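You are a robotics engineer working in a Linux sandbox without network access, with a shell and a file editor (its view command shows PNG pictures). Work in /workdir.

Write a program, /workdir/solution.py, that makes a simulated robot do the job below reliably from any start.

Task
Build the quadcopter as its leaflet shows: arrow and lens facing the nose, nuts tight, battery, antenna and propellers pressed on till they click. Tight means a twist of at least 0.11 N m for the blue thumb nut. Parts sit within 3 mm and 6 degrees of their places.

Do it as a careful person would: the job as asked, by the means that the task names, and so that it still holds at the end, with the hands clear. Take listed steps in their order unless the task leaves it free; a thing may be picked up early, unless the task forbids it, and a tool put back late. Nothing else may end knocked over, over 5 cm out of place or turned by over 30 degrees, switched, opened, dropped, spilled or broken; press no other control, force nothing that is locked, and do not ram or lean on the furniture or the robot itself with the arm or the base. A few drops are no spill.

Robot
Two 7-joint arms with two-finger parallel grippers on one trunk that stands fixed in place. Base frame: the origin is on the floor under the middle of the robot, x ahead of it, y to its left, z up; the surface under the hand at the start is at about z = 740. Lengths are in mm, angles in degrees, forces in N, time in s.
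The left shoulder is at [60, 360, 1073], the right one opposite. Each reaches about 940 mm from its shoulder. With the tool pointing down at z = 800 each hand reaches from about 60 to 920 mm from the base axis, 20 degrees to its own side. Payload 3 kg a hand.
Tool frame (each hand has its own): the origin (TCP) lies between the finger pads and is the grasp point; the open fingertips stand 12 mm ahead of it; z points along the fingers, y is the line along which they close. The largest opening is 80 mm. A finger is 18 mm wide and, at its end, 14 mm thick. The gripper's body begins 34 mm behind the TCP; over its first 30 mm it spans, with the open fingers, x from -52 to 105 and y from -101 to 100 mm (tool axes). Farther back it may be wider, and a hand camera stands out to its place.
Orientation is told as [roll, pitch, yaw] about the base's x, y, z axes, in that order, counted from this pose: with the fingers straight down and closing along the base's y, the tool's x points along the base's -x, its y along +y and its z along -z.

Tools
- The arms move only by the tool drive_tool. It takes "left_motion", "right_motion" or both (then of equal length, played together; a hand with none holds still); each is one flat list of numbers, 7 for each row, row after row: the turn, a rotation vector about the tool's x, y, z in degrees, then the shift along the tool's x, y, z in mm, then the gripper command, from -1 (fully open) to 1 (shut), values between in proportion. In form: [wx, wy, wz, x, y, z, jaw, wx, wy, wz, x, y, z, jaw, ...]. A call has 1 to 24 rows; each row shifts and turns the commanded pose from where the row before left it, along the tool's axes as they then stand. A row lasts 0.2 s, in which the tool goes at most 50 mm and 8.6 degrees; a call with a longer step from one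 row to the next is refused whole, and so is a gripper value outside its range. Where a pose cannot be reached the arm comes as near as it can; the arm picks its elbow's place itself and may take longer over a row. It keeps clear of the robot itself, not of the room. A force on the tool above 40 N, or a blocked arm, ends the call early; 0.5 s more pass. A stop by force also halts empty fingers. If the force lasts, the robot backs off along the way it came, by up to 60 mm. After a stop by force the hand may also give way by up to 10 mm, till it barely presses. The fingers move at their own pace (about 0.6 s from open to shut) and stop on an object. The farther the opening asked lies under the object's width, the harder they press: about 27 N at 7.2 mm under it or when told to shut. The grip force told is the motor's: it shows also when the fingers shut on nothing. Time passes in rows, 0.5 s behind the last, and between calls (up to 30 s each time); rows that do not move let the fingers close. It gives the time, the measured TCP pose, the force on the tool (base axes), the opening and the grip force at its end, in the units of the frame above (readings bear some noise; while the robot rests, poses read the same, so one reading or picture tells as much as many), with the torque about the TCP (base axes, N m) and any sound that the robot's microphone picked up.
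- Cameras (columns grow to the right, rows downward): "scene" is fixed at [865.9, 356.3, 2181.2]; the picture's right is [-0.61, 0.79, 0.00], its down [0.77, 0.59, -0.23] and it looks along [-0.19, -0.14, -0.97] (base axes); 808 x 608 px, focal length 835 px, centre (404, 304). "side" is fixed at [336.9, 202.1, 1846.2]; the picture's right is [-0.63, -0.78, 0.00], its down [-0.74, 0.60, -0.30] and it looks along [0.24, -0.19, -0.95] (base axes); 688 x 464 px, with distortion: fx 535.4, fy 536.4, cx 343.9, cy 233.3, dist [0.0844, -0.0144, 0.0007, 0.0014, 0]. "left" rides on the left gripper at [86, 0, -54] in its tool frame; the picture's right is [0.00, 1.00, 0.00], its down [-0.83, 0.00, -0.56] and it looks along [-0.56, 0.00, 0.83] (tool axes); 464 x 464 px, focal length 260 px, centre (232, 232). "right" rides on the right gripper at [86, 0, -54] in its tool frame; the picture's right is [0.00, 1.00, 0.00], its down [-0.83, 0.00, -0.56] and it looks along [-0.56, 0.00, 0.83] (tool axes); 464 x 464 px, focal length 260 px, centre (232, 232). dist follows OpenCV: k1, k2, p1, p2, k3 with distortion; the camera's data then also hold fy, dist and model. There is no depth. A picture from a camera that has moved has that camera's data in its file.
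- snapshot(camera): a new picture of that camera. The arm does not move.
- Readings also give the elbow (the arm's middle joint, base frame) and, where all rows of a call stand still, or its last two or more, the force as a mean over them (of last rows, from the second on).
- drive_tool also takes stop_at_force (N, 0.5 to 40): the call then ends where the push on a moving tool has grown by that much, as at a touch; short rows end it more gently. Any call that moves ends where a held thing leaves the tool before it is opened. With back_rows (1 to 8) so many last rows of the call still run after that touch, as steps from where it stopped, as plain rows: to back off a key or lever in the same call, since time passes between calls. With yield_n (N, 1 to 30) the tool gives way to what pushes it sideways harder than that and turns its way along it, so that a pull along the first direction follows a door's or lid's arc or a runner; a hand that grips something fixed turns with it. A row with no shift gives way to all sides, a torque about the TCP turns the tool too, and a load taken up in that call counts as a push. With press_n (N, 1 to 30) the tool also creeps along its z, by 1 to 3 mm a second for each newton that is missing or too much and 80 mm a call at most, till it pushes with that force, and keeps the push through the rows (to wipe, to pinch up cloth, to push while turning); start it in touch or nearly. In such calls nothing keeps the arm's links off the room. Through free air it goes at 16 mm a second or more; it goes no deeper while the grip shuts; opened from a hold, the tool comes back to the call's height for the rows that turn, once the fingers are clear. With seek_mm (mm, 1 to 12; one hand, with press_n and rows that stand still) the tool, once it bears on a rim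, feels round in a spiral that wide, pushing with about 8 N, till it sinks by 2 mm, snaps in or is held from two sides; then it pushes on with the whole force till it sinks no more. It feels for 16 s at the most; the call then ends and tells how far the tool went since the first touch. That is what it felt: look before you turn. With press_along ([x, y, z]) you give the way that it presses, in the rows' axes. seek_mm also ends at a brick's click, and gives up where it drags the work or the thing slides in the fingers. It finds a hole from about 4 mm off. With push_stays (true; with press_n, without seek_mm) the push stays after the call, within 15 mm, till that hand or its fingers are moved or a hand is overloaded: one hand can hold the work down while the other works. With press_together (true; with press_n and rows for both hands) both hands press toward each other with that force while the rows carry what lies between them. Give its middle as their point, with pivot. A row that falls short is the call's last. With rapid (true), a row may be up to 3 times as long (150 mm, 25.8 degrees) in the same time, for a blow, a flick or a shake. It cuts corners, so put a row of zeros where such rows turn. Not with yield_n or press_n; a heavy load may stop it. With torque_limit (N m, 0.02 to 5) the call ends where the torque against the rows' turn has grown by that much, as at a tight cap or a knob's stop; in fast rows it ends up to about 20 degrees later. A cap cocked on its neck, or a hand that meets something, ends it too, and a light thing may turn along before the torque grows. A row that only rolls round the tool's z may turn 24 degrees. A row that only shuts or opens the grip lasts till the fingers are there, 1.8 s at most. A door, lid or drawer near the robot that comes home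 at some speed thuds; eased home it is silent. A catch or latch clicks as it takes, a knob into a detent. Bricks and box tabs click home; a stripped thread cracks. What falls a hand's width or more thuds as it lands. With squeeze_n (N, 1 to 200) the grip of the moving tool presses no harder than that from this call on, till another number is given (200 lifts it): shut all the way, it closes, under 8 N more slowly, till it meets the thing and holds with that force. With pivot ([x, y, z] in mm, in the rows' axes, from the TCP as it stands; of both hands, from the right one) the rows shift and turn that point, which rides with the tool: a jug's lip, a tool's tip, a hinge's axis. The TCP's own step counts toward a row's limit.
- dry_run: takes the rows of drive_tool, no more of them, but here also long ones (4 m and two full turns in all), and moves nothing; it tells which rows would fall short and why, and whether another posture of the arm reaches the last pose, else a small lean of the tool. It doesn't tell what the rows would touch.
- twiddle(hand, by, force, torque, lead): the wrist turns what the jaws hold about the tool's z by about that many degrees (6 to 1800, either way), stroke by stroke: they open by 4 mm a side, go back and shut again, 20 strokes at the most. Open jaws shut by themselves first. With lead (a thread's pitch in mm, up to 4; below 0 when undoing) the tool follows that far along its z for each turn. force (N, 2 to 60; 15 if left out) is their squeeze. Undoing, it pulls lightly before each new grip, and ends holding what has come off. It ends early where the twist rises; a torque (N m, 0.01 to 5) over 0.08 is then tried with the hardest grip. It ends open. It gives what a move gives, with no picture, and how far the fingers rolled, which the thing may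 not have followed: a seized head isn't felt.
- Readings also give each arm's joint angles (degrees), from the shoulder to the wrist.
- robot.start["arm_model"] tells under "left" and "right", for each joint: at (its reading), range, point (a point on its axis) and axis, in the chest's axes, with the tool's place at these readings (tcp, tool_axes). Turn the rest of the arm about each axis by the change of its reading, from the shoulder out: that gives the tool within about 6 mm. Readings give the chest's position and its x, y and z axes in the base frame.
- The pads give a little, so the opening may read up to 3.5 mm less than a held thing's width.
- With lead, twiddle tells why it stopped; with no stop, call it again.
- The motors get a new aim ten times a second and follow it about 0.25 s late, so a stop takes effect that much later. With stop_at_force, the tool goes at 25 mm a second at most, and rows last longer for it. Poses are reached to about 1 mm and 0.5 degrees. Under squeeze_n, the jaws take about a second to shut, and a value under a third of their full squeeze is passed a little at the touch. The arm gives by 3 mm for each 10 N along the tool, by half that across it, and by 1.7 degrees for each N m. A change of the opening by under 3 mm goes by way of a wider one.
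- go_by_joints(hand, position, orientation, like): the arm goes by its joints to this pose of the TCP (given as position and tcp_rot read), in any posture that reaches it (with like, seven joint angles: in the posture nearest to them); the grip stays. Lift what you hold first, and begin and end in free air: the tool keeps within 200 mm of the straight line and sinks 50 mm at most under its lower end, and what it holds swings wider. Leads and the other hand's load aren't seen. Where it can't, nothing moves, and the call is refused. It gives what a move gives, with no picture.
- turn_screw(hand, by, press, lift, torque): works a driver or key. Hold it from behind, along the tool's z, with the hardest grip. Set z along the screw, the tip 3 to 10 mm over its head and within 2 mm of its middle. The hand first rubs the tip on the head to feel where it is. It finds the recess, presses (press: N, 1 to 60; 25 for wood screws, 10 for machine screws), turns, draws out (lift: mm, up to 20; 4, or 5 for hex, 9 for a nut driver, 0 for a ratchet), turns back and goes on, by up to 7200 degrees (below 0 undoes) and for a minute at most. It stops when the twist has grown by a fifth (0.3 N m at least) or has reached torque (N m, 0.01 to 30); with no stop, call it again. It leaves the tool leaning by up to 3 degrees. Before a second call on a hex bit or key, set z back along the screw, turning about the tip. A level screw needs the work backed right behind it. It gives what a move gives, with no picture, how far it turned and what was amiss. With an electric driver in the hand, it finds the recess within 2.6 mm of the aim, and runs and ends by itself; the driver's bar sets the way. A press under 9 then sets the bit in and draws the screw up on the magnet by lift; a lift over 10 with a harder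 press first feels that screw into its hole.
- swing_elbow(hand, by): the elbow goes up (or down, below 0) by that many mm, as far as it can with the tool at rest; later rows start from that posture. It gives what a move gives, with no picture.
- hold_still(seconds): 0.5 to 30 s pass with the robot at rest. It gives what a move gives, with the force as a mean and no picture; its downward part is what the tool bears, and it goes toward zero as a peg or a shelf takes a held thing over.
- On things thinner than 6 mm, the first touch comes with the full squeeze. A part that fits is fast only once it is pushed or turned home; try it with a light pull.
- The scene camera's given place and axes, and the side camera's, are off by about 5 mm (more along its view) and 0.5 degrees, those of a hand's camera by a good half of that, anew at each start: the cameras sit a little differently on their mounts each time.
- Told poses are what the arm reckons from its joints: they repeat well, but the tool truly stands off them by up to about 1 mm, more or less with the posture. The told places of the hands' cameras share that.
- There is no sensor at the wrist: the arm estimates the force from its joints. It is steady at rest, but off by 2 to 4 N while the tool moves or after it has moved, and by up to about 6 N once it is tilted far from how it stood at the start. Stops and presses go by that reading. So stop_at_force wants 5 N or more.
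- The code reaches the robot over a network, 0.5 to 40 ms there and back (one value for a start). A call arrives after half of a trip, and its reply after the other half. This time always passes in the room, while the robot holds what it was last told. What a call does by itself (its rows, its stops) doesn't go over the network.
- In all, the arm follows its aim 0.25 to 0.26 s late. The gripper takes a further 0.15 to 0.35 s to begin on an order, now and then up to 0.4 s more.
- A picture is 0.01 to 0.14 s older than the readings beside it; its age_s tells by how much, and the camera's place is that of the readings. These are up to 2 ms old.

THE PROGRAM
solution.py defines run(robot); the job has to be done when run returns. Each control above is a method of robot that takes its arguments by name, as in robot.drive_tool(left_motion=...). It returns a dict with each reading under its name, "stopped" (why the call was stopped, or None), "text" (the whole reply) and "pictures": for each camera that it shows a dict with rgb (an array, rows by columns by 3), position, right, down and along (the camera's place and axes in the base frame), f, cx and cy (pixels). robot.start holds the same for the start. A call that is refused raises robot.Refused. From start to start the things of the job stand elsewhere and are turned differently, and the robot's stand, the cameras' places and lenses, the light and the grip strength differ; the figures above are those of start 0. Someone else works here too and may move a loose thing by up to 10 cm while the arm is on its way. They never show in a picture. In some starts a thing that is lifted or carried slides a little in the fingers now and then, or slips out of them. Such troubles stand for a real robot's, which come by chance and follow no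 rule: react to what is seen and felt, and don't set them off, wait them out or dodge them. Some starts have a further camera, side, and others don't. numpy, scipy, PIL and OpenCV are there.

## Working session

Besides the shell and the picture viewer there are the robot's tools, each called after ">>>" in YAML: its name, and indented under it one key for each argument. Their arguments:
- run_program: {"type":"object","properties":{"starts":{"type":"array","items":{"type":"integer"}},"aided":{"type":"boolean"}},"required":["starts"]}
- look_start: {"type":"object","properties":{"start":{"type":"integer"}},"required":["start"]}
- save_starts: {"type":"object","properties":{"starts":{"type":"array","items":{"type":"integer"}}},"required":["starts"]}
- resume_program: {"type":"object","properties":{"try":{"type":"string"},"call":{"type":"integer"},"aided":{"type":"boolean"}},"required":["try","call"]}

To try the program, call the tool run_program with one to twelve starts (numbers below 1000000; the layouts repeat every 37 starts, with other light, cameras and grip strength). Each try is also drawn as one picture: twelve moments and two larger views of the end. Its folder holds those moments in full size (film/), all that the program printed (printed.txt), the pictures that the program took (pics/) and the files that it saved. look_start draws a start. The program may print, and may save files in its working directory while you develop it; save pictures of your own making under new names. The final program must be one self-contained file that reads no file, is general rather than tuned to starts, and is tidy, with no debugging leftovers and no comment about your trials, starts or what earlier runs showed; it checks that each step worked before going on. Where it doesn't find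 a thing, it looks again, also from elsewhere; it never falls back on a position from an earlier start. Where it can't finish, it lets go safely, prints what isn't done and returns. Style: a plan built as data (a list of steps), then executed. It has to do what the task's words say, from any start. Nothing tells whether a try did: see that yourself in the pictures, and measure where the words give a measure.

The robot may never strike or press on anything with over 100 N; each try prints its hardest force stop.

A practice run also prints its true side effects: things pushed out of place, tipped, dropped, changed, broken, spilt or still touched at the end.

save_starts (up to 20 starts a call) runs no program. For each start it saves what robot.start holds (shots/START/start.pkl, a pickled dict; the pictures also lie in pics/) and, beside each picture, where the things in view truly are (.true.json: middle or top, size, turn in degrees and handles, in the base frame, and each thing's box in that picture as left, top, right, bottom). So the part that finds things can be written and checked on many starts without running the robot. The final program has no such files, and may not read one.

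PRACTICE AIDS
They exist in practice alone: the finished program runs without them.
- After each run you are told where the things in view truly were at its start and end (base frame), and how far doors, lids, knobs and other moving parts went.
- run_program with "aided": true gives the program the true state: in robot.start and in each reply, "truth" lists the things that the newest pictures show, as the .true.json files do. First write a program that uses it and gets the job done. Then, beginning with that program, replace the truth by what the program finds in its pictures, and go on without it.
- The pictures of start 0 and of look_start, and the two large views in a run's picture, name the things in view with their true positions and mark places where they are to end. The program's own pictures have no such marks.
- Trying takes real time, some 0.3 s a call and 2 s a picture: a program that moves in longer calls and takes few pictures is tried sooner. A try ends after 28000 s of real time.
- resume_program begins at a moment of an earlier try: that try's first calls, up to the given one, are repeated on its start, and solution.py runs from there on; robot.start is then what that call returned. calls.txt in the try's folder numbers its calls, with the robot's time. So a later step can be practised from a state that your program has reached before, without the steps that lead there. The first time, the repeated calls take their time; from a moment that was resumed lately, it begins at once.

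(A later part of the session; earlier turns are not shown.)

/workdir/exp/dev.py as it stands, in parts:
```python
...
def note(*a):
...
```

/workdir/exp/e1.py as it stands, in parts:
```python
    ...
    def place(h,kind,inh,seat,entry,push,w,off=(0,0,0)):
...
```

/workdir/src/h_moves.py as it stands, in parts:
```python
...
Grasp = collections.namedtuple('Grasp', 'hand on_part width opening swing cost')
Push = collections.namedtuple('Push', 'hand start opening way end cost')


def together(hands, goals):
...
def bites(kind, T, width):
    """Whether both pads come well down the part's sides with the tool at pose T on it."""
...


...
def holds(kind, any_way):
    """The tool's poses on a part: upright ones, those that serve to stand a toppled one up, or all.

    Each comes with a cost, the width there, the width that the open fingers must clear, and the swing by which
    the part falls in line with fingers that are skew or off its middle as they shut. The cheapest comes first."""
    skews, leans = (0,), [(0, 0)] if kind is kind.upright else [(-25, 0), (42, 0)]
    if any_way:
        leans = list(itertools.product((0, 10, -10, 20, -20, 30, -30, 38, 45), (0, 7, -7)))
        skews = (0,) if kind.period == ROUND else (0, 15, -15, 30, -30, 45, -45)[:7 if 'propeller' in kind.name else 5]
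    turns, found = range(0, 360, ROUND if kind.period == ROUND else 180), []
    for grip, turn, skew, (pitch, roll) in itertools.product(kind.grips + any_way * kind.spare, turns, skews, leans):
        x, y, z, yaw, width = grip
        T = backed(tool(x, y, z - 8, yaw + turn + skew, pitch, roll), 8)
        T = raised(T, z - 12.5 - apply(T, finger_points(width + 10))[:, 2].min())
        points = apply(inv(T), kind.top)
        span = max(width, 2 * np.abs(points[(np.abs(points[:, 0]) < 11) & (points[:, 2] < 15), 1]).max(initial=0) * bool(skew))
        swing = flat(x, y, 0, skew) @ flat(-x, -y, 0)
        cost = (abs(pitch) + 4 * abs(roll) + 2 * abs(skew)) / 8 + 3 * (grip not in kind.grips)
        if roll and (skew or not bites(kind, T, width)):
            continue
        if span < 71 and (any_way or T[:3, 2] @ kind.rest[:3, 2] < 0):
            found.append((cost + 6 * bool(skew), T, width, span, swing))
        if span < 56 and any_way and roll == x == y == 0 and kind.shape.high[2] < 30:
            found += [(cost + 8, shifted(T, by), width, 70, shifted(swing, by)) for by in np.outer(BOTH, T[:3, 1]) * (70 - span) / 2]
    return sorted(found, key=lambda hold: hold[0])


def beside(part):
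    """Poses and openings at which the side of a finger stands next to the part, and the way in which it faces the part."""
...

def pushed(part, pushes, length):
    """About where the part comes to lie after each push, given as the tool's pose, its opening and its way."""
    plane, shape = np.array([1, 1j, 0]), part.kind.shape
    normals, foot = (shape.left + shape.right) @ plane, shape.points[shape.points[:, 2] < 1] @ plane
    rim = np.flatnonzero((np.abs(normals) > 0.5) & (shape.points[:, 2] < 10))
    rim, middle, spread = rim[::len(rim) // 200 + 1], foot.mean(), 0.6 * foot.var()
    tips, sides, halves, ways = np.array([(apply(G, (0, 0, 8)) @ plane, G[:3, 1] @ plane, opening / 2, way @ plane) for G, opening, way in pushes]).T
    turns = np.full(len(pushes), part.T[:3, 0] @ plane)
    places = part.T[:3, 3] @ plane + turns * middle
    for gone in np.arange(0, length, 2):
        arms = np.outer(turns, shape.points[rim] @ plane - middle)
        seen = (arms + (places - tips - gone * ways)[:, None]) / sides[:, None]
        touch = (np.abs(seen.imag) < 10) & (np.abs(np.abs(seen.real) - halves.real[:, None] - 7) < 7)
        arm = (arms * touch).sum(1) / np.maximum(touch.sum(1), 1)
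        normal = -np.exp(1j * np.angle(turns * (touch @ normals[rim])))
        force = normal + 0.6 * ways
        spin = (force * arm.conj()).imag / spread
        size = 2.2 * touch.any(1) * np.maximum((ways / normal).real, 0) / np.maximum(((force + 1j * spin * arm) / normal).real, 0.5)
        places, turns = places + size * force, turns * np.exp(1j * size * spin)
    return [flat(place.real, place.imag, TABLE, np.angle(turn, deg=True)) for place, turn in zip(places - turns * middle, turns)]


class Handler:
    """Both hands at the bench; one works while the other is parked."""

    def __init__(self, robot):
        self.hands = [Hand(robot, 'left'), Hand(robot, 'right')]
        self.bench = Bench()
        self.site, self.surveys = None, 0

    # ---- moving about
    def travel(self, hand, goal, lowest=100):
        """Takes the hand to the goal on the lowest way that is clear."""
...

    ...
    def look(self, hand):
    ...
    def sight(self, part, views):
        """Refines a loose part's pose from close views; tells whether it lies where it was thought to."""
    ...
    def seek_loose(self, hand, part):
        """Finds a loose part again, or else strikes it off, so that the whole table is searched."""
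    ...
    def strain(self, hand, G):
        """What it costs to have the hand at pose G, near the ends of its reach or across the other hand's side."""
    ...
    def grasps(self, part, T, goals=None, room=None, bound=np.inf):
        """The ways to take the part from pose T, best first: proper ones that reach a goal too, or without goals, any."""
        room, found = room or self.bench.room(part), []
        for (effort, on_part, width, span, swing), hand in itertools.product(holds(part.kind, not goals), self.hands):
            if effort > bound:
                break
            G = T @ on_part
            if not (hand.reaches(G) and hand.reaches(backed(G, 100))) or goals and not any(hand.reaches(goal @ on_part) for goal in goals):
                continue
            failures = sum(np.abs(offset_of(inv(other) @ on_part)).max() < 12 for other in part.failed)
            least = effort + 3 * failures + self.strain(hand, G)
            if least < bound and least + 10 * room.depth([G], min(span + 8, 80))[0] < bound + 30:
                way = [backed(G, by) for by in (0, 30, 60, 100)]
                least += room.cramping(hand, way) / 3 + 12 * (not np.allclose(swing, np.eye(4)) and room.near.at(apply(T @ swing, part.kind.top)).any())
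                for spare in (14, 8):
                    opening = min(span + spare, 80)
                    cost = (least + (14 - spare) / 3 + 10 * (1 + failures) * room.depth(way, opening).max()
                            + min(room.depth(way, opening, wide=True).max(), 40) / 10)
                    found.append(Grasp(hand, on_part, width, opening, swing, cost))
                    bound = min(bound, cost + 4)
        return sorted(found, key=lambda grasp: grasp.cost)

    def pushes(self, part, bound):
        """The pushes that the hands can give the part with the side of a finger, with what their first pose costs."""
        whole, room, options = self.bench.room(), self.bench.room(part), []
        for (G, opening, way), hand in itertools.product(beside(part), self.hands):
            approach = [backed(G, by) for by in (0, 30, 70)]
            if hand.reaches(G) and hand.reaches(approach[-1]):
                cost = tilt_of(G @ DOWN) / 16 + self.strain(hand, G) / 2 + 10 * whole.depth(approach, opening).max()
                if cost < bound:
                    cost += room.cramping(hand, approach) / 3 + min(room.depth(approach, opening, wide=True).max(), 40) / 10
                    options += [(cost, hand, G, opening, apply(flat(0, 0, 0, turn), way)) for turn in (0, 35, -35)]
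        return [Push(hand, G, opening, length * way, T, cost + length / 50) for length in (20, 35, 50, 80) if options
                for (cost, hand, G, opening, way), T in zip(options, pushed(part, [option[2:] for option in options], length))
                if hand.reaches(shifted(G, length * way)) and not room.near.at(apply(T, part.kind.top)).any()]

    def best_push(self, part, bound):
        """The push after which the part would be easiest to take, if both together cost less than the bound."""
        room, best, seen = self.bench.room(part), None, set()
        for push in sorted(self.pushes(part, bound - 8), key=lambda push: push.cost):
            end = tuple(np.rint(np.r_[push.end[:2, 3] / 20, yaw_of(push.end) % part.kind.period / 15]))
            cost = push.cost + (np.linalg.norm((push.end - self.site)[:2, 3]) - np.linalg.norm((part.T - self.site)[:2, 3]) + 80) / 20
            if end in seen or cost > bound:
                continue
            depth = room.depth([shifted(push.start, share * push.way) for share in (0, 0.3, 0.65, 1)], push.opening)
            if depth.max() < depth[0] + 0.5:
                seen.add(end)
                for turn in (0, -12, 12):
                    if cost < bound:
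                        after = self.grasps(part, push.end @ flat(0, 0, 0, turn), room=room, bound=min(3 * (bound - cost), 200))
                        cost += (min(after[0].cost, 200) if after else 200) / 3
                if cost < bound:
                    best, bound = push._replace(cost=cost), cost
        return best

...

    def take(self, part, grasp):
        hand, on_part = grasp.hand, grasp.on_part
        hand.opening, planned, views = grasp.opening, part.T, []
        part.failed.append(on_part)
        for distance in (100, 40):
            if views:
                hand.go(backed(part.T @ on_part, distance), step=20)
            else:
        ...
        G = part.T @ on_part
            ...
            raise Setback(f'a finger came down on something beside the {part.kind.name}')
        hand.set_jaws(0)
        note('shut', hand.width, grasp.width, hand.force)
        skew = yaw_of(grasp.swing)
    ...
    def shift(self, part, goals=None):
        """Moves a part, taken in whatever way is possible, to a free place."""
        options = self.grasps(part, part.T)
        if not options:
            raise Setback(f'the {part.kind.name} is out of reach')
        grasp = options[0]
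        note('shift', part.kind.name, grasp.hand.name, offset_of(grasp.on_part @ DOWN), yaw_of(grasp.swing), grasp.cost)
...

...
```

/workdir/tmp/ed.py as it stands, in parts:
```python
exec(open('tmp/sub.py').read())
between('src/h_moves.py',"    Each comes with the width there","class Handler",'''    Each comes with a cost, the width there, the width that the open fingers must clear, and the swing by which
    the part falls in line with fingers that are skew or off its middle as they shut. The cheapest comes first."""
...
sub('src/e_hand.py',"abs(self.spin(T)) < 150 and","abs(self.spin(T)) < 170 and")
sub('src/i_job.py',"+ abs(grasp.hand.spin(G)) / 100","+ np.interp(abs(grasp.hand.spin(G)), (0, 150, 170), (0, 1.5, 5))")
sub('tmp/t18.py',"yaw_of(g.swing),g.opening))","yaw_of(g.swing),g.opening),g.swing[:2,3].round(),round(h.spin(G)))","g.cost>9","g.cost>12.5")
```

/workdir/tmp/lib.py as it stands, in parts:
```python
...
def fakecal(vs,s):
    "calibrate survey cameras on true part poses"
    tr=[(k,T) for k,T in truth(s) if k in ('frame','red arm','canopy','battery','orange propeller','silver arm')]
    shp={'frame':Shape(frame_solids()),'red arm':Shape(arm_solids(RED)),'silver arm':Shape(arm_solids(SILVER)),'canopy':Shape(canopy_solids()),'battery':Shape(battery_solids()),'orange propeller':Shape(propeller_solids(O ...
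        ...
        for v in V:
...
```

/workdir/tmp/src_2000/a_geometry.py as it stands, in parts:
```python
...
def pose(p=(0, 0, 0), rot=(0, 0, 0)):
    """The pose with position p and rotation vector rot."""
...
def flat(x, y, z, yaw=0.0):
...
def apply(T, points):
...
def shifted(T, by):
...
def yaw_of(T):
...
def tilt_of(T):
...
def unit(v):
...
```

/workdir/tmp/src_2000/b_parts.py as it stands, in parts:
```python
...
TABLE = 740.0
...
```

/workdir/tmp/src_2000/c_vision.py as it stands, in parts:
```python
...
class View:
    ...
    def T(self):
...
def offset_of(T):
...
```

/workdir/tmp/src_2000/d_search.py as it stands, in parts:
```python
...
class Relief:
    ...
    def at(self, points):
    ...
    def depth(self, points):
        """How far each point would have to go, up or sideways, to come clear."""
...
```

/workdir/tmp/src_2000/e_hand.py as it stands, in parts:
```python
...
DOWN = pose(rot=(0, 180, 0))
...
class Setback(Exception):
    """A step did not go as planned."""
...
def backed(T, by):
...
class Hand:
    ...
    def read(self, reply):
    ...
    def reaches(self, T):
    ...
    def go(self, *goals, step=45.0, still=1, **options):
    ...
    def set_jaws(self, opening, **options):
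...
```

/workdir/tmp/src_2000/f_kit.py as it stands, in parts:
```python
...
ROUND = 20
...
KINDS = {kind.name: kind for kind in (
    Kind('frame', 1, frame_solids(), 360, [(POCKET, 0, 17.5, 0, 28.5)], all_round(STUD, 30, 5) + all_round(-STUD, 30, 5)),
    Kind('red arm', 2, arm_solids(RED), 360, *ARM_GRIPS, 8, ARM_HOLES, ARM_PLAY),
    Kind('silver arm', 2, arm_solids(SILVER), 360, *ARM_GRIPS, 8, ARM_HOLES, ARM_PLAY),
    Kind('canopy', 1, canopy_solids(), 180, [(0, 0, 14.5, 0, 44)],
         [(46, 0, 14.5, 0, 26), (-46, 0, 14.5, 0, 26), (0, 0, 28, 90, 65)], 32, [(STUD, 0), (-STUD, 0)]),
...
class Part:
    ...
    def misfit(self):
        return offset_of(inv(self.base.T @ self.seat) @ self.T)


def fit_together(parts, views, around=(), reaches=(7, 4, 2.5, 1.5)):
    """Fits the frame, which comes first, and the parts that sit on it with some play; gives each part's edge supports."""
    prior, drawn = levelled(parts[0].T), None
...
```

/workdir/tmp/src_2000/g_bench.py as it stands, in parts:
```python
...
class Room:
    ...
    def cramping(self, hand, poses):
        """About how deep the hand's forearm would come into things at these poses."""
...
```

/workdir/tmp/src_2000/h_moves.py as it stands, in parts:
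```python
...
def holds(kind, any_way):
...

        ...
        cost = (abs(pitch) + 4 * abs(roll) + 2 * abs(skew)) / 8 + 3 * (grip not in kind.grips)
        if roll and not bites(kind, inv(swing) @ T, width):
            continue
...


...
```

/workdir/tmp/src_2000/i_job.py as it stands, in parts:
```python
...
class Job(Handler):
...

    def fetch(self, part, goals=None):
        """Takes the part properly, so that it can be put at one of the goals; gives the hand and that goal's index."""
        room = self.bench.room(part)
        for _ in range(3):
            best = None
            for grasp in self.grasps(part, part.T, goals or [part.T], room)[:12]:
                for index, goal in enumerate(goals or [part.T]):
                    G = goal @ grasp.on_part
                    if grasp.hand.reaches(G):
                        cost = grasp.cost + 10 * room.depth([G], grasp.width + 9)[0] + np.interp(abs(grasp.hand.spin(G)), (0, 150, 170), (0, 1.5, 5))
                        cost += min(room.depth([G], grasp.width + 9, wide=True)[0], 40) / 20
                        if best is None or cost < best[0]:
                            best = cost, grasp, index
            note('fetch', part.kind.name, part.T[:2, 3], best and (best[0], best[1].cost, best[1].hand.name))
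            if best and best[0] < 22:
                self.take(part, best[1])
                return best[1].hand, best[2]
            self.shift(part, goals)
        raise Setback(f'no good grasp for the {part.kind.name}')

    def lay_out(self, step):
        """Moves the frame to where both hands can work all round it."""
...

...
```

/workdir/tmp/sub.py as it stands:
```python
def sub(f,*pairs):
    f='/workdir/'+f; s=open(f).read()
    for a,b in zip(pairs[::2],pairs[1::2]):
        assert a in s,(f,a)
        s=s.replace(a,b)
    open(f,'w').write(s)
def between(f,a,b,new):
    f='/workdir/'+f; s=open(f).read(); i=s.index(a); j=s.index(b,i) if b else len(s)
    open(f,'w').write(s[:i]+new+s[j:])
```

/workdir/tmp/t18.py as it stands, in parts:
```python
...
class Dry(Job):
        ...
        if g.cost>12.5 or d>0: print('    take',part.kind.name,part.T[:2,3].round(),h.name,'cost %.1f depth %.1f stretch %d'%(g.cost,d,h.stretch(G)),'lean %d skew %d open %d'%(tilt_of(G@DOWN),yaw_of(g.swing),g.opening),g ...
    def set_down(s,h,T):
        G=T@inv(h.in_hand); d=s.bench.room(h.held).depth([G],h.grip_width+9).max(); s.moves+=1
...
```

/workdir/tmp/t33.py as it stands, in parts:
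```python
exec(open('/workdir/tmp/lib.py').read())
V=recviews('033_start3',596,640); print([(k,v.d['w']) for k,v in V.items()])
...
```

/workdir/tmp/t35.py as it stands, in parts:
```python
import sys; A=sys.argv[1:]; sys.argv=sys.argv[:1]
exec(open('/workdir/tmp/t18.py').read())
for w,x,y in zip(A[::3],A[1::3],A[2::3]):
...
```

```bash
cd /workdir; python - <<'E'
exec(open('/workdir/tmp/sub.py').read())
sub('src/h_moves.py',"if roll and (skew or not bites(kind, T, width)):","if roll and not bites(kind, inv(swing) @ T, width):",
"skews = (0,) if kind.period == ROUND else (0, 15, -15, 30, -30, 45, -45)[:7 if 'propeller' in kind.name else 5]",
"most = 0 if kind.period == ROUND else 60 if 'propeller' in kind.name else 30\n        skews = range(-most, most + 1, 15)")
exec(open('/workdir/tmp/lib.py').read())
k=KINDS['orange propeller']; print(sorted({(round(yaw_of(h[4])),round(tilt_of(h[1]@DOWN)),round(h[3])) for h in holds(k,True) if yaw_of(h[4])>40}))
E
python tmp/t35.py 21 911 -319 14 934 -244 25 934 -316 16 899 197 > tmp/o1.txt 2>&1 & python tmp/t35.py 11 919 -177 4 846 -487 ; wait; cat tmp/o1.txt
```

```text
[(45, 0, 38), (45, 0, 70), (45, 7, 39), (45, 10, 40), (45, 10, 70), (45, 12, 37), (45, 12, 42), (45, 20, 36), (45, 20, 70), (45, 21, 33), (45, 21, 35), (45, 30, 36), (45, 30, 70), (45, 31, 31), (45, 31, 32), (45, 38, 36), (45, 38, 70), (45, 39, 31), (45, 39, 32), (45, 45, 32), (45, 45, 36), (45, 45, 70), (60, 0, 67), (60, 7, 68), (60, 10, 70), (60, 12, 65), (60, 20, 65), (60, 21, 60), (60, 30, 65), (60, 31, 57), (60, 31, 62), (60, 38, 65), (60, 39, 56), (60, 39, 57), (60, 45, 56), (60, 45, 57), (60, 45, 67)]
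11 camera [ 919. -177.  740.    0.    0.  -88.]
   grasp 37
   no push
4 orange propeller [ 846. -487.  740.    0.    0.    7.]
   grasp 45
   push 27 right lean 0 yaw -120 open 80 [ 797. -438.] [ 30. -18.   0.] -> [ 847. -488.  740.    0.    0.  -22.] 9.9s
   grasp 12
21 orange propeller [ 911. -319.  740.    0.    0.    1.]
   grasp 100
   no push
14 green propeller [ 934. -244.  740.    0.    0.  139.]
   grasp 39
   push 25 right lean 15 yaw 50 open 80 [ 839. -170.] [ 13. -48.   0.] -> [ 934. -245.  740.   -0.   -0. -157.] 5.1s
   grasp 15
25 battery [ 934. -316.  740.    0.    0.  141.]
   grasp 69
   push 66 right lean 44 yaw -150 open 80 [ 930. -320.] [ -4. -50.   0.] -> [ 939. -339.  740.   -0.   -0. -164.] 4.3s
   grasp 16
16 flight controller [ 899.  197.  740.   -0.   -0. -163.]
   grasp 61
   no push
```

```bash
cd /workdir; python - <<'E'
exec(open('/workdir/tmp/sub.py').read())
between('src/h_moves.py',"    def take(self, part, grasp):","        hand.set_jaws(0)\n        note('shut'",'''    def approach(self, hand, part, on_part, opening):
        """Brings the fingers down to a pose on a loose part, watching it on the way; gives that pose."""
        hand.opening, planned, views = opening, part.T, []
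        part.failed.append(on_part)
        for distance in (100, 40):
            if views:
                hand.go(backed(part.T @ on_part, distance), step=20)
            else:
                self.travel(hand, backed(part.T @ on_part, distance))
            views.append(hand.look())
            if not self.sight(part, views):
                self.seek_loose(hand, part)
                raise Setback(f'the {part.kind.name} is not where it was')
            if np.abs(offset_of(inv(planned) @ part.T)).max() > 7:
                raise Setback(f'the {part.kind.name} has moved')
        G = part.T @ on_part
        hand.go(backed(G, 8), step=8, still=0, stop_at_force=7) and hand.go(G, step=2.5, stop_at_force=7)
        note('down', offset_of(inv(part.T @ on_part) @ hand.tcp), hand.force, hand.reply['stopped'])
        if apply(inv(G), hand.tcp[:3, 3])[2] < -2.5:
            hand.go(backed(G, 60), step=15)
            raise Setback(f'a finger came down on something beside the {part.kind.name}')
        return G

    def push(self, part, push):
        """Pushes a part with the side of a finger, and looks where it has come to lie."""
        hand = push.hand
        note('push', part.kind.name, hand.name, offset_of(push.start @ DOWN), push.opening, push.way, offset_of(inv(part.T) @ push.end), push.cost)
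        G, before = self.approach(hand, part, inv(part.T) @ push.start, push.opening), part.T
        hand.go(shifted(G, push.way), step=4, stop_at_force=8)
        note('pushed', (hand.tcp - G)[:3, 3], hand.force, hand.reply['stopped'])
        clear = shifted(hand.aim, -6 * unit(push.way))
        hand.go(clear, backed(clear, 70), step=10)
        part.T = push.end
        self.seek_loose(hand, part)
        note('RESULT', offset_of(inv(before) @ part.T))
        if part not in self.bench.loose:
            raise Setback(f'the {part.kind.name} is not to be seen after a push')

    def take(self, part, grasp):
        hand, on_part = grasp.hand, grasp.on_part
        G = self.approach(hand, part, on_part, grasp.opening)
''')
sub('src/h_moves.py',"""        options = self.grasps(part, part.T)
        if not options:
            raise Setback(f'the {part.kind.name} is out of reach')
""","""        for tries_left in (3, 2, 1, 0):
            options = self.grasps(part, part.T)
            cost = min([grasp.cost for grasp in options] + [HOPELESS])
            push = tries_left and cost > 16 and self.best_push(part, cost)
            if not push:
                break
            self.push(part, push)
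        if not options:
            raise Setback(f'the {part.kind.name} is out of reach')
""",'''"""Moves a part, taken in whatever way is possible, to a free place."""''','''"""Moves a part, taken in whatever way is possible, to a free place; an awkward one is first pushed to lie better."""''',
"bound=min(3 * (bound - cost), 200))","bound=min(3 * (bound - cost), HOPELESS))",
"(min(after[0].cost, 200) if after else 200) / 3","min([grasp.cost for grasp in after] + [HOPELESS]) / 3",
"way end cost')\n","way end cost')\nHOPELESS = 200\n",
"""            failures = sum(np.abs(offset_of(inv(other) @ on_part)).max() < 12 for other in part.failed)
""","""            failures = part.failures(on_part)
""",
"""            if hand.reaches(G) and hand.reaches(approach[-1]):
                cost = tilt_of(G @ DOWN) / 16 + self.strain(hand, G) / 2 + 10 * whole.depth(approach, opening).max()
""","""            if hand.reaches(G) and hand.reaches(approach[-1]):
                cost = (tilt_of(G @ DOWN) / 16 + self.strain(hand, G) / 2 + 10 * whole.depth(approach, opening).max()
                        + 8 * part.failures(inv(part.T) @ G))
""","for by in (0, 30, 70)]\n            if hand.reaches(G)","for by in (0, 35, 100)]\n            if hand.reaches(G)")
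sub('src/f_kit.py',"""        return offset_of(inv(self.base.T @ self.seat) @ self.T)
""","""        return offset_of(inv(self.base.T @ self.seat) @ self.T)

    def failures(self, on_part):
        return sum(np.abs(offset_of(inv(other) @ on_part)).max() < 12 for other in self.failed)
""")
between('src/i_job.py',"    def fetch(self","    def lay_out",'''    def fetch(self, part, goals=None):
        """Takes the part properly, so that it can be put at one of the goals; gives the hand and that goal's index."""
        def arrival(hand, G, width):
            depths = [room.depth([G], width + 9, wide=wide)[0] for wide in (False, True)]
            return 10 * depths[0] + min(depths[1], 40) / 20 + self.strain(hand, G) if hand.reaches(G) else np.inf
        for _ in range(3):
            room, ends = self.bench.room(part), goals or [part.T]
            easiest = min(arrival(hand, goal @ on_part, width) for hand in self.hands for goal in goals
                          for _, on_part, width, *_ in holds(part.kind, False)) if goals else 0
            options = [(grasp.cost + (arrival(grasp.hand, goal @ grasp.on_part, grasp.width) if goals else 0), grasp, index)
                       for grasp in self.grasps(part, part.T, ends, room)[:12] for index, goal in enumerate(ends)]
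            cost, grasp, index = min(options, key=lambda option: option[0], default=(np.inf, None, None))
            note('fetch', part.kind.name, part.T[:2, 3], cost, easiest, grasp and (grasp.cost, grasp.hand.name))
            if cost < easiest + 21:
                self.take(part, grasp)
                return grasp.hand, index
            self.shift(part, goals)
        raise Setback(f'no good grasp for the {part.kind.name}')

''')
sub('tmp/t18.py',"    def set_down(s,h,T):","""    def push(s,part,p):
        print('    push',part.kind.name,part.T[:2,3].round(),'cost %.0f lean %d open %d'%(p.cost,tilt_of(p.start@DOWN),p.opening),p.way.round(),offset_of(inv(part.T)@p.end).round()); part.T=p.end
    def set_down(s,h,T):""")
E
(python tmp/t18.py 0 1 2 3 4 5 6 7 8 9 10 11 12 > tmp/o1.txt 2>&1 &  python tmp/t18.py 13 14 15 16 17 18 19 20 21 22 23 25 > tmp/o2.txt 2>&1; wait); cat tmp/o1.txt tmp/o2.txt
```

```text
0 17
    site [370.  80.] moves 3 cpu 8
1 17
    site [ 450. -150.] moves 5 cpu 8
2 17
    site [ 340. -140.] moves 2 cpu 7
3 17
    push green propeller [ 812. -271.] cost 10 lean 0 open 80 [ 38. -32.   0.] [-1.  1.  0.  0.  0. 49.]
    site [360.  70.] moves 3 cpu 26
4 17
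    push canopy [859. 404.] cost 19 lean 30 open 0 [ 46. -66.   0.] [-21.  13.   0.   0.   0.  64.]
    push orange propeller [ 846. -487.] cost 27 lean 0 open 80 [ 30. -18.   0.] [  1.  -1.   0.   0.   0. -29.]
    push green propeller [ 703. -454.] cost 5 lean 30 open 80 [21. 77.  0.] [ 5. 60.  0.  0.  0. 84.]
    site [550.  40.] moves 8 cpu 67
5 17
    take nut [ 858. -351.] right cost 17.3 depth 0.0 stretch 709 lean 7 skew 0 open 32 [0. 0.] 110
    push orange propeller [ 782. -166.] cost 7 lean 30 open 80 [-45.  21.   0.] [ 25.  25.   0.   0.   0. -81.]
    site [440.   0.] moves 7 cpu 44
6 17
    push antenna [ 869. -255.] cost 10 lean 29 open 80 [-46. -66.   0.] [-19. -37.   0.  -0.  -0. -96.]
    down antenna [ 520. -200.] depth 0.0 True lean 62 [ 0.89  0.   -0.45]
    push green propeller [781. -65.] cost 9 lean 15 open 80 [-66. -46.   0.] [ -8.  40.   0.   0.   0. -78.]
    site [440.   0.] moves 9 cpu 39
7 17
    take canopy [898. 198.] left cost 13.3 depth 0.0 stretch 702 lean 30 skew 0 open 79 [0. 0.] 11
    site [340. -20.] moves 7 cpu 8
8 17
    site [410.   0.] moves 4 cpu 8
9 17
    site [450.   0.] moves 6 cpu 10
10 17
    down antenna [ 600. -120.] depth 0.0 True lean 62 [ 0.77  0.45 -0.45]
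    push orange propeller [ 627. -333.] cost 11 lean 15 open 80 [-46.  66.   0.] [-40.  39.   0.   0.   0. 148.]
    site [430.  10.] moves 4 cpu 30
11 17
    push flight controller [914. 428.] cost 16 lean 15 open 80 [15. 32.  0.] [  7.   1.   0.   0.   0. -26.]
    down flight controller [620. 180.] depth 0.0 True lean 44 [ 0.71 -0.   -0.71]
    take camera [ 917. -178.] right cost 37.2 depth 0.0 stretch 706 lean 45 skew 29 open 48 [ 0. -2.] 158
    down camera [620. 120.] depth 0.0 True lean 45 [ 0.55  0.46 -0.7 ]
    site [440.   0.] moves 8 cpu 17
12 17
    site [ 450. -150.] moves 6 cpu 6
13 17
    site [440.   0.] moves 4 cpu 9
14 17
    take flight controller [908. 322.] left cost 23.0 depth 0.0 stretch 705 lean 30 skew 0 open 80 [18. -0.] 6
    take orange propeller [ 610. -398.] right cost 14.1 depth 0.0 stretch 406 lean 38 skew 0 open 23 [0. 0.] 137
    push green propeller [ 934. -244.] cost 24 lean 15 open 80 [ 13. -48.   0.] [-1.  0.  0.  0.  0. 64.]
    take green propeller [ 934. -245.] right cost 15.3 depth 0.0 stretch 708 lean 44 skew 0 open 29 [0. 0.] 151
    down green propeller [640. -60.] depth 0.0 True lean 44 [ 0.61  0.35 -0.71]
    site [430.  30.] moves 6 cpu 25
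15 17
    site [400. -70.] moves 5 cpu 7
16 17
    take flight controller [886. 189.] left cost 61.4 depth 3.2 stretch 708 lean 30 skew 15 open 80 [15.  4.] -2
    take battery [ 884. -337.] right cost 15.2 depth 0.0 stretch 706 lean 21 skew 0 open 44 [0. 0.] 28
    site [350. 130.] moves 4 cpu 12
17 17
    site [370.  30.] moves 3 cpu 6
18 17
    take canopy [933. 364.] left cost 17.9 depth 0.0 stretch 700 lean 44 skew 0 open 79 [0. 0.] -163
    down canopy [600. 160.] depth 0.0 True lean 44 [ 0.61 -0.35 -0.71]
    site [370.  80.] moves 4 cpu 10
19 17
    site [340.  80.] moves 4 cpu 5
20 17
    site [400. -50.] moves 5 cpu 5
21 17
    take orange propeller [ 911. -319.] right cost 99.9 depth 4.4 stretch 705 lean 45 skew 59 open 70 [0. 0.] -170
    down orange propeller [480. -80.] depth 0.0 True lean 45 [ 0.46  0.55 -0.7 ]
    site [340.  80.] moves 6 cpu 12
22 17
    site [550. 160.] moves 8 cpu 8
23 17
    site [430.  10.] moves 7 cpu 9
25 17
    push battery [ 934. -316.] cost 66 lean 44 open 80 [ -4. -50.   0.] [-19.  14.   0.   0.   0.  55.]
    take battery [ 939. -339.] right cost 15.5 depth 0.0 stretch 704 lean 45 skew 0 open 44 [0. 0.] 149
    down battery [620. -60.] depth 0.0 True lean 44 [ 0.61  0.35 -0.71]
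    site [380.  10.] moves 4 cpu 13
```

```bash
cd /workdir; python - <<'E'
exec(open('/workdir/tmp/sub.py').read())
between('src/h_moves.py',"    def pushes(self","    def best_push",'''    def pushes(self, part, bound):
        """The pushes that the hands can give the part with the side of a finger, and that cost less than the bound."""
        whole, room, options = self.bench.room(), self.bench.room(part), []
        for (G, opening, way), hand in itertools.product(beside(part), self.hands):
            approach = [backed(G, by) for by in (0, 35, 100)]
            if hand.reaches(G) and hand.reaches(approach[-1]):
                cost = (tilt_of(G @ DOWN) / 16 + self.strain(hand, G) / 2 + 10 * whole.depth(approach, opening).max()
                        + 8 * part.failures(inv(part.T) @ G))
                if cost < bound:
                    cost += room.cramping(hand, approach) / 3 + min(room.depth(approach, opening, wide=True).max(), 40) / 10
                    options += [Push(hand, G, opening, apply(flat(0, 0, 0, turn), way), None, cost) for turn in (0, 35, -35)]
        for length in (20, 35, 50, 75):
            options = [push._replace(way=length * unit(push.way), cost=push.cost + 0.7) for push in options]
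            options = [push._replace(end=T) for push, T in zip(options, options and pushed(part, options))
                       if push.hand.reaches(shifted(push.start, push.way)) and not room.near.at(apply(T, part.kind.top)).any()]
            yield from options

''')
between('src/h_moves.py',"def pushed(","class Handler",'''def pushed(part, pushes):
    """About where the part comes to lie after each of some pushes of one length. Points on the table are complex numbers."""
    plane, shape = np.array([1, 1j, 0]), part.kind.shape
    normals, foot = (shape.left + shape.right) @ plane, shape.points[shape.points[:, 2] < 1] @ plane
    rim = np.flatnonzero((np.abs(normals) > 0.5) & (shape.points[:, 2] < 10))
    rim, middle, spread = rim[::len(rim) // 200 + 1], foot.mean(), 0.6 * foot.var()
    tips, sides, ways = (np.array([(apply(push.start, (0, 0, 8)), push.start[:3, 1], unit(push.way)) for push in pushes]) @ plane).T
    fingers = np.array([[push.opening / 2 + 7] for push in pushes])
    turns = np.full(len(pushes), part.T[:3, 0] @ plane)
    places = part.T[:3, 3] @ plane + turns * middle
    for gone in np.arange(0, np.linalg.norm(pushes[0].way), 2):
        arms = np.outer(turns, shape.points[rim] @ plane - middle)
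        seen = (arms + (places - tips - gone * ways)[:, None]) / sides[:, None]
        touch = (np.abs(seen.imag) < 10) & (np.abs(np.abs(seen.real) - fingers) < 7)
        arm = (arms * touch).sum(1) / np.maximum(touch.sum(1), 1)
        normal = -np.exp(1j * np.angle(turns * (touch @ normals[rim])))
        force = normal + 0.6 * ways
        spin = (force * arm.conj()).imag / spread
        size = 2.2 * touch.any(1) * np.maximum((ways / normal).real, 0) / np.maximum(((force + 1j * spin * arm) / normal).real, 0.5)
        places, turns = places + size * force, turns * np.exp(1j * size * spin)
    return [flat(place.real, place.imag, TABLE, np.angle(turn, deg=True)) for place, turn in zip(places - turns * middle, turns)]


''')
sub('src/h_moves.py',"push = tries_left and cost > 16 and","push = tries_left and cost > (16 if part.kind is part.kind.upright else 50) and")
E
python tmp/t35.py 3 812 -271 14 934 -244 4 859 404; python build.py exp/dev.py exp/e8.py
```

```text
3 green propeller [ 812. -271.  740.    0.    0.  162.]
   grasp 21
   push 11 right lean 0 yaw 70 open 80 [ 698. -234.] [ 20. -29.   0.] -> [ 813. -271.  740.   -0.   -0. -155.] 11.5s
   grasp 5
14 green propeller [ 934. -244.  740.    0.    0.  139.]
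   grasp 39
   push 26 right lean 15 yaw 50 open 80 [ 839. -170.] [ 13. -48.   0.] -> [ 934. -245.  740.   -0.   -0. -157.] 4.8s
   grasp 15
4 canopy [859. 404. 740.   0.   0. 177.]
   grasp 336
   push 20 left lean 30 yaw 80 open 0 [784. 407.] [ 53. -53.   0.] -> [ 887.  392.  740.   -0.   -0. -121.] 24.7s
   grasp 9
built 11 files
```

>>> run_program:
  starts: [3,4,5,14,25,11]
  aided: true

```text
start 3: the program ran to its end; ended at 193 s after 87 calls; force stops 0; side effects: none; picture: runs/036_start3/film.png
truly, at the start (base frame, mm): carbon frame middle [658.0, -29.0, 766.0], turned 167.0 degrees; red motor arm middle [579.0, 191.0, 760.0], turned -102.0 degrees; silver motor arm middle [364.0, 62.0, 760.0], turned 66.0 degrees; red motor arm middle [432.0, 304.0, 760.0], turned -85.0 degrees; silver motor arm middle [509.0, 74.0, 760.0], turned -176.0 degrees; green power board middle [784.0, 353.0, 748.0], turned -113.0 degrees; blue flight controller middle [578.0, 336.0, 744.0], turned 118.0 degrees; white camera middle [780.0, -343.0, 754.0], turned -30.0 degrees; green canopy middle [668.0, 189.0, 750.0], turned -18.0 degrees; orange propeller middle [528.0, -253.0, 745.0], turned -116.0 degrees; green propeller middle [554.0, -105.0, 745.0], turned 15.0 degrees; orange propeller middle [478.0, -144.0, 745.0], turned -154.0 degrees; green propeller middle [812.0, -273.0, 745.0], turned -109.0 degrees; blue thumb nut middle [662.0, -183.0, 746.0], turned -148.0 degrees; blue thumb nut middle [742.0, -401.0, 746.0], turned -160.0 degrees; yellow banded battery middle [417.0, -322.0, 753.0], turned -107.0 degrees
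truly, at the end (base frame, mm): carbon frame middle [658.0, -29.0, 766.0], turned 167.0 degrees; red motor arm middle [579.0, 191.0, 760.0], turned -102.0 degrees; silver motor arm middle [364.0, 62.0, 760.0], turned 66.0 degrees; red motor arm middle [432.0, 304.0, 760.0], turned -85.0 degrees; silver motor arm middle [509.0, 74.0, 760.0], turned -176.0 degrees; green power board middle [784.0, 353.0, 748.0], turned -113.0 degrees; blue flight controller middle [578.0, 336.0, 744.0], turned 118.0 degrees; white camera middle [780.0, -343.0, 754.0], turned -30.0 degrees; green canopy middle [668.0, 189.0, 750.0], turned -18.0 degrees; orange propeller middle [528.0, -253.0, 745.0], turned -116.0 degrees; green propeller middle [554.0, -105.0, 745.0], turned 15.0 degrees; orange propeller middle [478.0, -144.0, 745.0], turned -154.0 degrees; green propeller middle [318.0, -185.0, 745.0], turned -29.0 degrees; blue thumb nut middle [662.0, -183.0, 746.0], turned -148.0 degrees; blue thumb nut middle [742.0, -401.0, 746.0], turned -160.0 degrees; yellow banded battery middle [417.0, -322.0, 753.0], turned -107.0 degrees

start 4: the program ran to its end; ended at 416 s after 192 calls; force stops 0; side effects: none; picture: runs/036_start4/film.png
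truly, at the start (base frame, mm): carbon frame middle [591.0, -10.0, 766.0], turned 118.0 degrees; red motor arm middle [698.0, 148.0, 760.0], turned 51.0 degrees; silver motor arm middle [604.0, 253.0, 760.0], turned -3.0 degrees; red motor arm middle [733.0, 294.0, 760.0], turned 69.0 degrees; silver motor arm middle [934.0, 278.0, 760.0], turned -134.0 degrees; green power board middle [841.0, 16.0, 748.0], turned -119.0 degrees; blue flight controller middle [829.0, 116.0, 744.0], turned 8.0 degrees; white camera middle [645.0, -215.0, 754.0], turned 154.0 degrees; green canopy middle [861.0, 403.0, 750.0], turned -93.0 degrees; orange propeller middle [844.0, -487.0, 745.0], turned -84.0 degrees; green propeller middle [816.0, -177.0, 745.0], turned 116.0 degrees; orange propeller middle [640.0, -355.0, 745.0], turned -72.0 degrees; green propeller middle [702.0, -454.0, 745.0], turned -86.0 degrees; blue thumb nut middle [808.0, -282.0, 746.0], turned 61.0 degrees; blue thumb nut middle [723.0, -192.0, 746.0], turned -89.0 degrees; yellow banded battery middle [611.0, -138.0, 753.0], turned 4.0 degrees
truly, at the end (base frame, mm): carbon frame middle [591.0, -10.0, 766.0], turned 118.0 degrees; red motor arm middle [698.0, 148.0, 760.0], turned 51.0 degrees; silver motor arm middle [604.0, 253.0, 760.0], turned -3.0 degrees; red motor arm middle [733.0, 294.0, 760.0], turned 69.0 degrees; silver motor arm middle [620.0, 360.0, 760.0], turned -150.0 degrees; green power board middle [500.0, -160.0, 748.0], turned -150.0 degrees; blue flight controller middle [700.0, -101.0, 744.0], turned 1.0 degrees; white camera middle [645.0, -215.0, 754.0], turned 154.0 degrees; green canopy middle [460.0, 279.0, 750.0], turned -30.0 degrees; orange propeller middle [540.0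, -280.0, 745.0], turned -90.0 degrees; green propeller middle [816.0, -177.0, 745.0], turned 116.0 degrees; orange propeller middle [640.0, -355.0, 745.0], turned -72.0 degrees; green propeller middle [561.0, -441.0, 745.0], turned -120.0 degrees; blue thumb nut middle [808.0, -282.0, 746.0], turned 61.0 degrees; blue thumb nut middle [723.0, -192.0, 746.0], turned -89.0 degrees; yellow banded battery middle [611.0, -138.0, 753.0], turned 4.0 degrees

start 5: the program ran to its end; ended at 398 s after 165 calls; force stops 0; side effects: none; picture: runs/036_start5/film.png
truly, at the start (base frame, mm): carbon frame middle [489.0, -16.0, 766.0], turned -60.0 degrees; red motor arm middle [812.0, 444.0, 760.0], turned -153.0 degrees; silver motor arm middle [627.0, 191.0, 760.0], turned 148.0 degrees; red motor arm middle [754.0, 207.0, 760.0], turned 107.0 degrees; silver motor arm middle [923.0, 310.0, 760.0], turned -131.0 degrees; green power board middle [719.0, -11.0, 748.0], turned -79.0 degrees; blue flight controller middle [519.0, 316.0, 744.0], turned 178.0 degrees; white camera middle [630.0, -4.0, 754.0], turned 93.0 degrees; green canopy middle [749.0, 321.0, 750.0], turned -99.0 degrees; orange propeller middle [781.0, -164.0, 745.0], turned 180.0 degrees; green propeller middle [667.0, -165.0, 745.0], turned -94.0 degrees; orange propeller middle [605.0, -273.0, 745.0], turned -98.0 degrees; green propeller middle [557.0, -354.0, 745.0], turned -108.0 degrees; blue thumb nut middle [857.0, -349.0, 746.0], turned 132.0 degrees; blue thumb nut middle [747.0, -372.0, 746.0], turned 45.0 degrees; yellow banded battery middle [497.0, -192.0, 753.0], turned 16.0 degrees
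truly, at the end (base frame, mm): carbon frame middle [489.0, -16.0, 766.0], turned -60.0 degrees; red motor arm middle [812.0, 444.0, 760.0], turned -153.0 degrees; silver motor arm middle [627.0, 191.0, 760.0], turned 148.0 degrees; red motor arm middle [441.0, 239.0, 760.0], turned 120.0 degrees; silver motor arm middle [620.0, 360.0, 760.0], turned -89.0 degrees; green power board middle [719.0, -11.0, 748.0], turned -79.0 degrees; blue flight controller middle [519.0, 316.0, 744.0], turned 178.0 degrees; white camera middle [630.0, -4.0, 754.0], turned 93.0 degrees; green canopy middle [749.0, 321.0, 750.0], turned -99.0 degrees; orange propeller middle [361.0, -240.0, 745.0], turned 150.0 degrees; green propeller middle [667.0, -159.0, 745.0], turned -79.0 degrees; orange propeller middle [605.0, -273.0, 745.0], turned -98.0 degrees; green propeller middle [557.0, -354.0, 745.0], turned -108.0 degrees; blue thumb nut middle [622.0, -79.0, 746.0], turned 162.0 degrees; blue thumb nut middle [642.0, 78.0, 746.0], turned 47.0 degrees; yellow banded battery middle [497.0, -192.0, 753.0], turned 16.0 degrees

start 14: the program ran to its end; ended at 249 s after 131 calls; force stops 0; side effects: none; picture: runs/036_start14/film.png
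truly, at the start (base frame, mm): carbon frame middle [589.0, 37.0, 766.0], turned 175.0 degrees; red motor arm middle [553.0, 193.0, 760.0], turned -18.0 degrees; silver motor arm middle [707.0, 246.0, 760.0], turned -61.0 degrees; red motor arm middle [796.0, 130.0, 760.0], turned 164.0 degrees; silver motor arm middle [683.0, 467.0, 760.0], turned -60.0 degrees; green power board middle [749.0, 45.0, 748.0], turned -80.0 degrees; blue flight controller middle [919.0, 335.0, 744.0], turned -41.0 degrees; white camera middle [539.0, -108.0, 754.0], turned -79.0 degrees; green canopy middle [803.0, 320.0, 750.0], turned 168.0 degrees; orange propeller middle [674.0, -93.0, 745.0], turned 78.0 degrees; green propeller middle [930.0, -242.0, 745.0], turned 50.0 degrees; orange propeller middle [609.0, -397.0, 745.0], turned 91.0 degrees; green propeller middle [642.0, -297.0, 745.0], turned -23.0 degrees; blue thumb nut middle [826.0, -253.0, 746.0], turned -150.0 degrees; blue thumb nut middle [585.0, -181.0, 746.0], turned 138.0 degrees; yellow banded battery middle [815.0, -70.0, 753.0], turned -116.0 degrees
truly, at the end (base frame, mm): carbon frame middle [589.0, 37.0, 766.0], turned 175.0 degrees; red motor arm middle [553.0, 193.0, 760.0], turned -18.0 degrees; silver motor arm middle [707.0, 246.0, 760.0], turned -61.0 degrees; red motor arm middle [796.0, 130.0, 760.0], turned 164.0 degrees; silver motor arm middle [560.0, 320.0, 760.0], turned -60.0 degrees; green power board middle [749.0, 45.0, 748.0], turned -80.0 degrees; blue flight controller middle [421.0, 241.0, 744.0], turned 0.0 degrees; white camera middle [539.0, -108.0, 754.0], turned -79.0 degrees; green canopy middle [803.0, 320.0, 750.0], turned 168.0 degrees; orange propeller middle [674.0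, -93.0, 745.0], turned 78.0 degrees; green propeller middle [957.0, -257.0, 745.0], turned 77.0 degrees; orange propeller middle [482.0, -400.0, 745.0], turned 90.0 degrees; green propeller middle [642.0, -297.0, 745.0], turned -23.0 degrees; blue thumb nut middle [826.0, -253.0, 746.0], turned -150.0 degrees; blue thumb nut middle [585.0, -181.0, 746.0], turned 138.0 degrees; yellow banded battery middle [539.0, -260.0, 753.0], turned -120.0 degrees

start 25: the program ran to its end; ended at 231 s after 132 calls; force stops 0; side effects: none; picture: runs/036_start25/film.png
truly, at the start (base frame, mm): carbon frame middle [471.0, -38.0, 766.0], turned 6.0 degrees; red motor arm middle [650.0, 263.0, 760.0], turned 57.0 degrees; silver motor arm middle [797.0, 381.0, 760.0], turned 8.0 degrees; red motor arm middle [383.0, 253.0, 760.0], turned 29.0 degrees; silver motor arm middle [481.0, 149.0, 760.0], turned -85.0 degrees; green power board middle [598.0, -56.0, 748.0], turned 10.0 degrees; blue flight controller middle [569.0, 140.0, 744.0], turned 174.0 degrees; white camera middle [473.0, -508.0, 754.0], turned -169.0 degrees; green canopy middle [830.0, 266.0, 750.0], turned 74.0 degrees; orange propeller middle [604.0, -157.0, 745.0], turned -77.0 degrees; green propeller middle [448.0, -218.0, 745.0], turned 20.0 degrees; orange propeller middle [476.0, -371.0, 745.0], turned 57.0 degrees; green propeller middle [641.0, -312.0, 745.0], turned -154.0 degrees; blue thumb nut middle [731.0, -186.0, 746.0], turned -149.0 degrees; blue thumb nut middle [717.0, -492.0, 746.0], turned -126.0 degrees; yellow banded battery middle [932.0, -317.0, 753.0], turned 51.0 degrees
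truly, at the end (base frame, mm): carbon frame middle [471.0, -38.0, 766.0], turned 6.0 degrees; red motor arm middle [648.0, 105.0, 760.0], turned 45.0 degrees; silver motor arm middle [677.0, 82.0, 751.0], turned 38.0 degrees; red motor arm middle [383.0, 253.0, 760.0], turned 29.0 degrees; silver motor arm middle [481.0, 149.0, 760.0], turned -85.0 degrees; green power board middle [598.0, -56.0, 748.0], turned 10.0 degrees; blue flight controller middle [569.0, 140.0, 744.0], turned 174.0 degrees; white camera middle [473.0, -508.0, 754.0], turned -169.0 degrees; green canopy middle [540.0, 320.0, 750.0], turned 60.0 degrees; orange propeller middle [604.0, -157.0, 745.0], turned -77.0 degrees; green propeller middle [448.0, -218.0, 745.0], turned 20.0 degrees; orange propeller middle [476.0, -371.0, 745.0], turned 57.0 degrees; green propeller middle [641.0, -312.0, 745.0], turned -154.0 degrees; blue thumb nut middle [731.0, -186.0, 746.0], turned -149.0 degrees; blue thumb nut middle [717.0, -492.0, 746.0], turned -126.0 degrees; yellow banded battery middle [934.0, -316.0, 753.0], turned 50.0 degrees

start 11: the program ran to its end; ended at 255 s after 149 calls; force stops 0; side effects: none; picture: runs/036_start11/film.png
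truly, at the start (base frame, mm): carbon frame middle [709.0, 151.0, 766.0], turned 98.0 degrees; red motor arm middle [494.0, 57.0, 760.0], turned 22.0 degrees; silver motor arm middle [540.0, 456.0, 760.0], turned 44.0 degrees; red motor arm middle [767.0, 394.0, 760.0], turned -69.0 degrees; silver motor arm middle [658.0, 330.0, 760.0], turned 133.0 degrees; green power board middle [725.0, 535.0, 748.0], turned -146.0 degrees; blue flight controller middle [915.0, 426.0, 744.0], turned 115.0 degrees; white camera middle [917.0, -179.0, 754.0], turned -1.0 degrees; green canopy middle [510.0, 194.0, 750.0], turned 169.0 degrees; orange propeller middle [524.0, -93.0, 745.0], turned -83.0 degrees; green propeller middle [720.0, 27.0, 745.0], turned 80.0 degrees; orange propeller middle [518.0, -194.0, 745.0], turned -66.0 degrees; green propeller middle [587.0, -300.0, 745.0], turned 120.0 degrees; blue thumb nut middle [891.0, -252.0, 746.0], turned 70.0 degrees; blue thumb nut middle [789.0, -317.0, 746.0], turned -16.0 degrees; yellow banded battery middle [712.0, -194.0, 753.0], turned 180.0 degrees
truly, at the end (base frame, mm): carbon frame middle [709.0, 151.0, 766.0], turned 98.0 degrees; red motor arm middle [494.0, 57.0, 760.0], turned 22.0 degrees; silver motor arm middle [540.0, 456.0, 760.0], turned 44.0 degrees; red motor arm middle [767.0, 394.0, 760.0], turned -69.0 degrees; silver motor arm middle [658.0, 330.0, 760.0], turned 133.0 degrees; green power board middle [400.0, 241.0, 748.0], turned -180.0 degrees; blue flight controller middle [421.0, 380.0, 744.0], turned 90.0 degrees; white camera middle [379.0, -224.0, 754.0], turned -1.0 degrees; green canopy middle [510.0, 194.0, 750.0], turned 169.0 degrees; orange propeller middle [524.0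, -93.0, 745.0], turned -83.0 degrees; green propeller middle [720.0, 27.0, 745.0], turned 80.0 degrees; orange propeller middle [518.0, -194.0, 745.0], turned -66.0 degrees; green propeller middle [480.0, -300.0, 745.0], turned 120.0 degrees; blue thumb nut middle [620.0, -239.0, 746.0], turned 68.0 degrees; blue thumb nut middle [789.0, -317.0, 746.0], turned -16.0 degrees; yellow banded battery middle [712.0, -194.0, 753.0], turned 180.0 degrees
```

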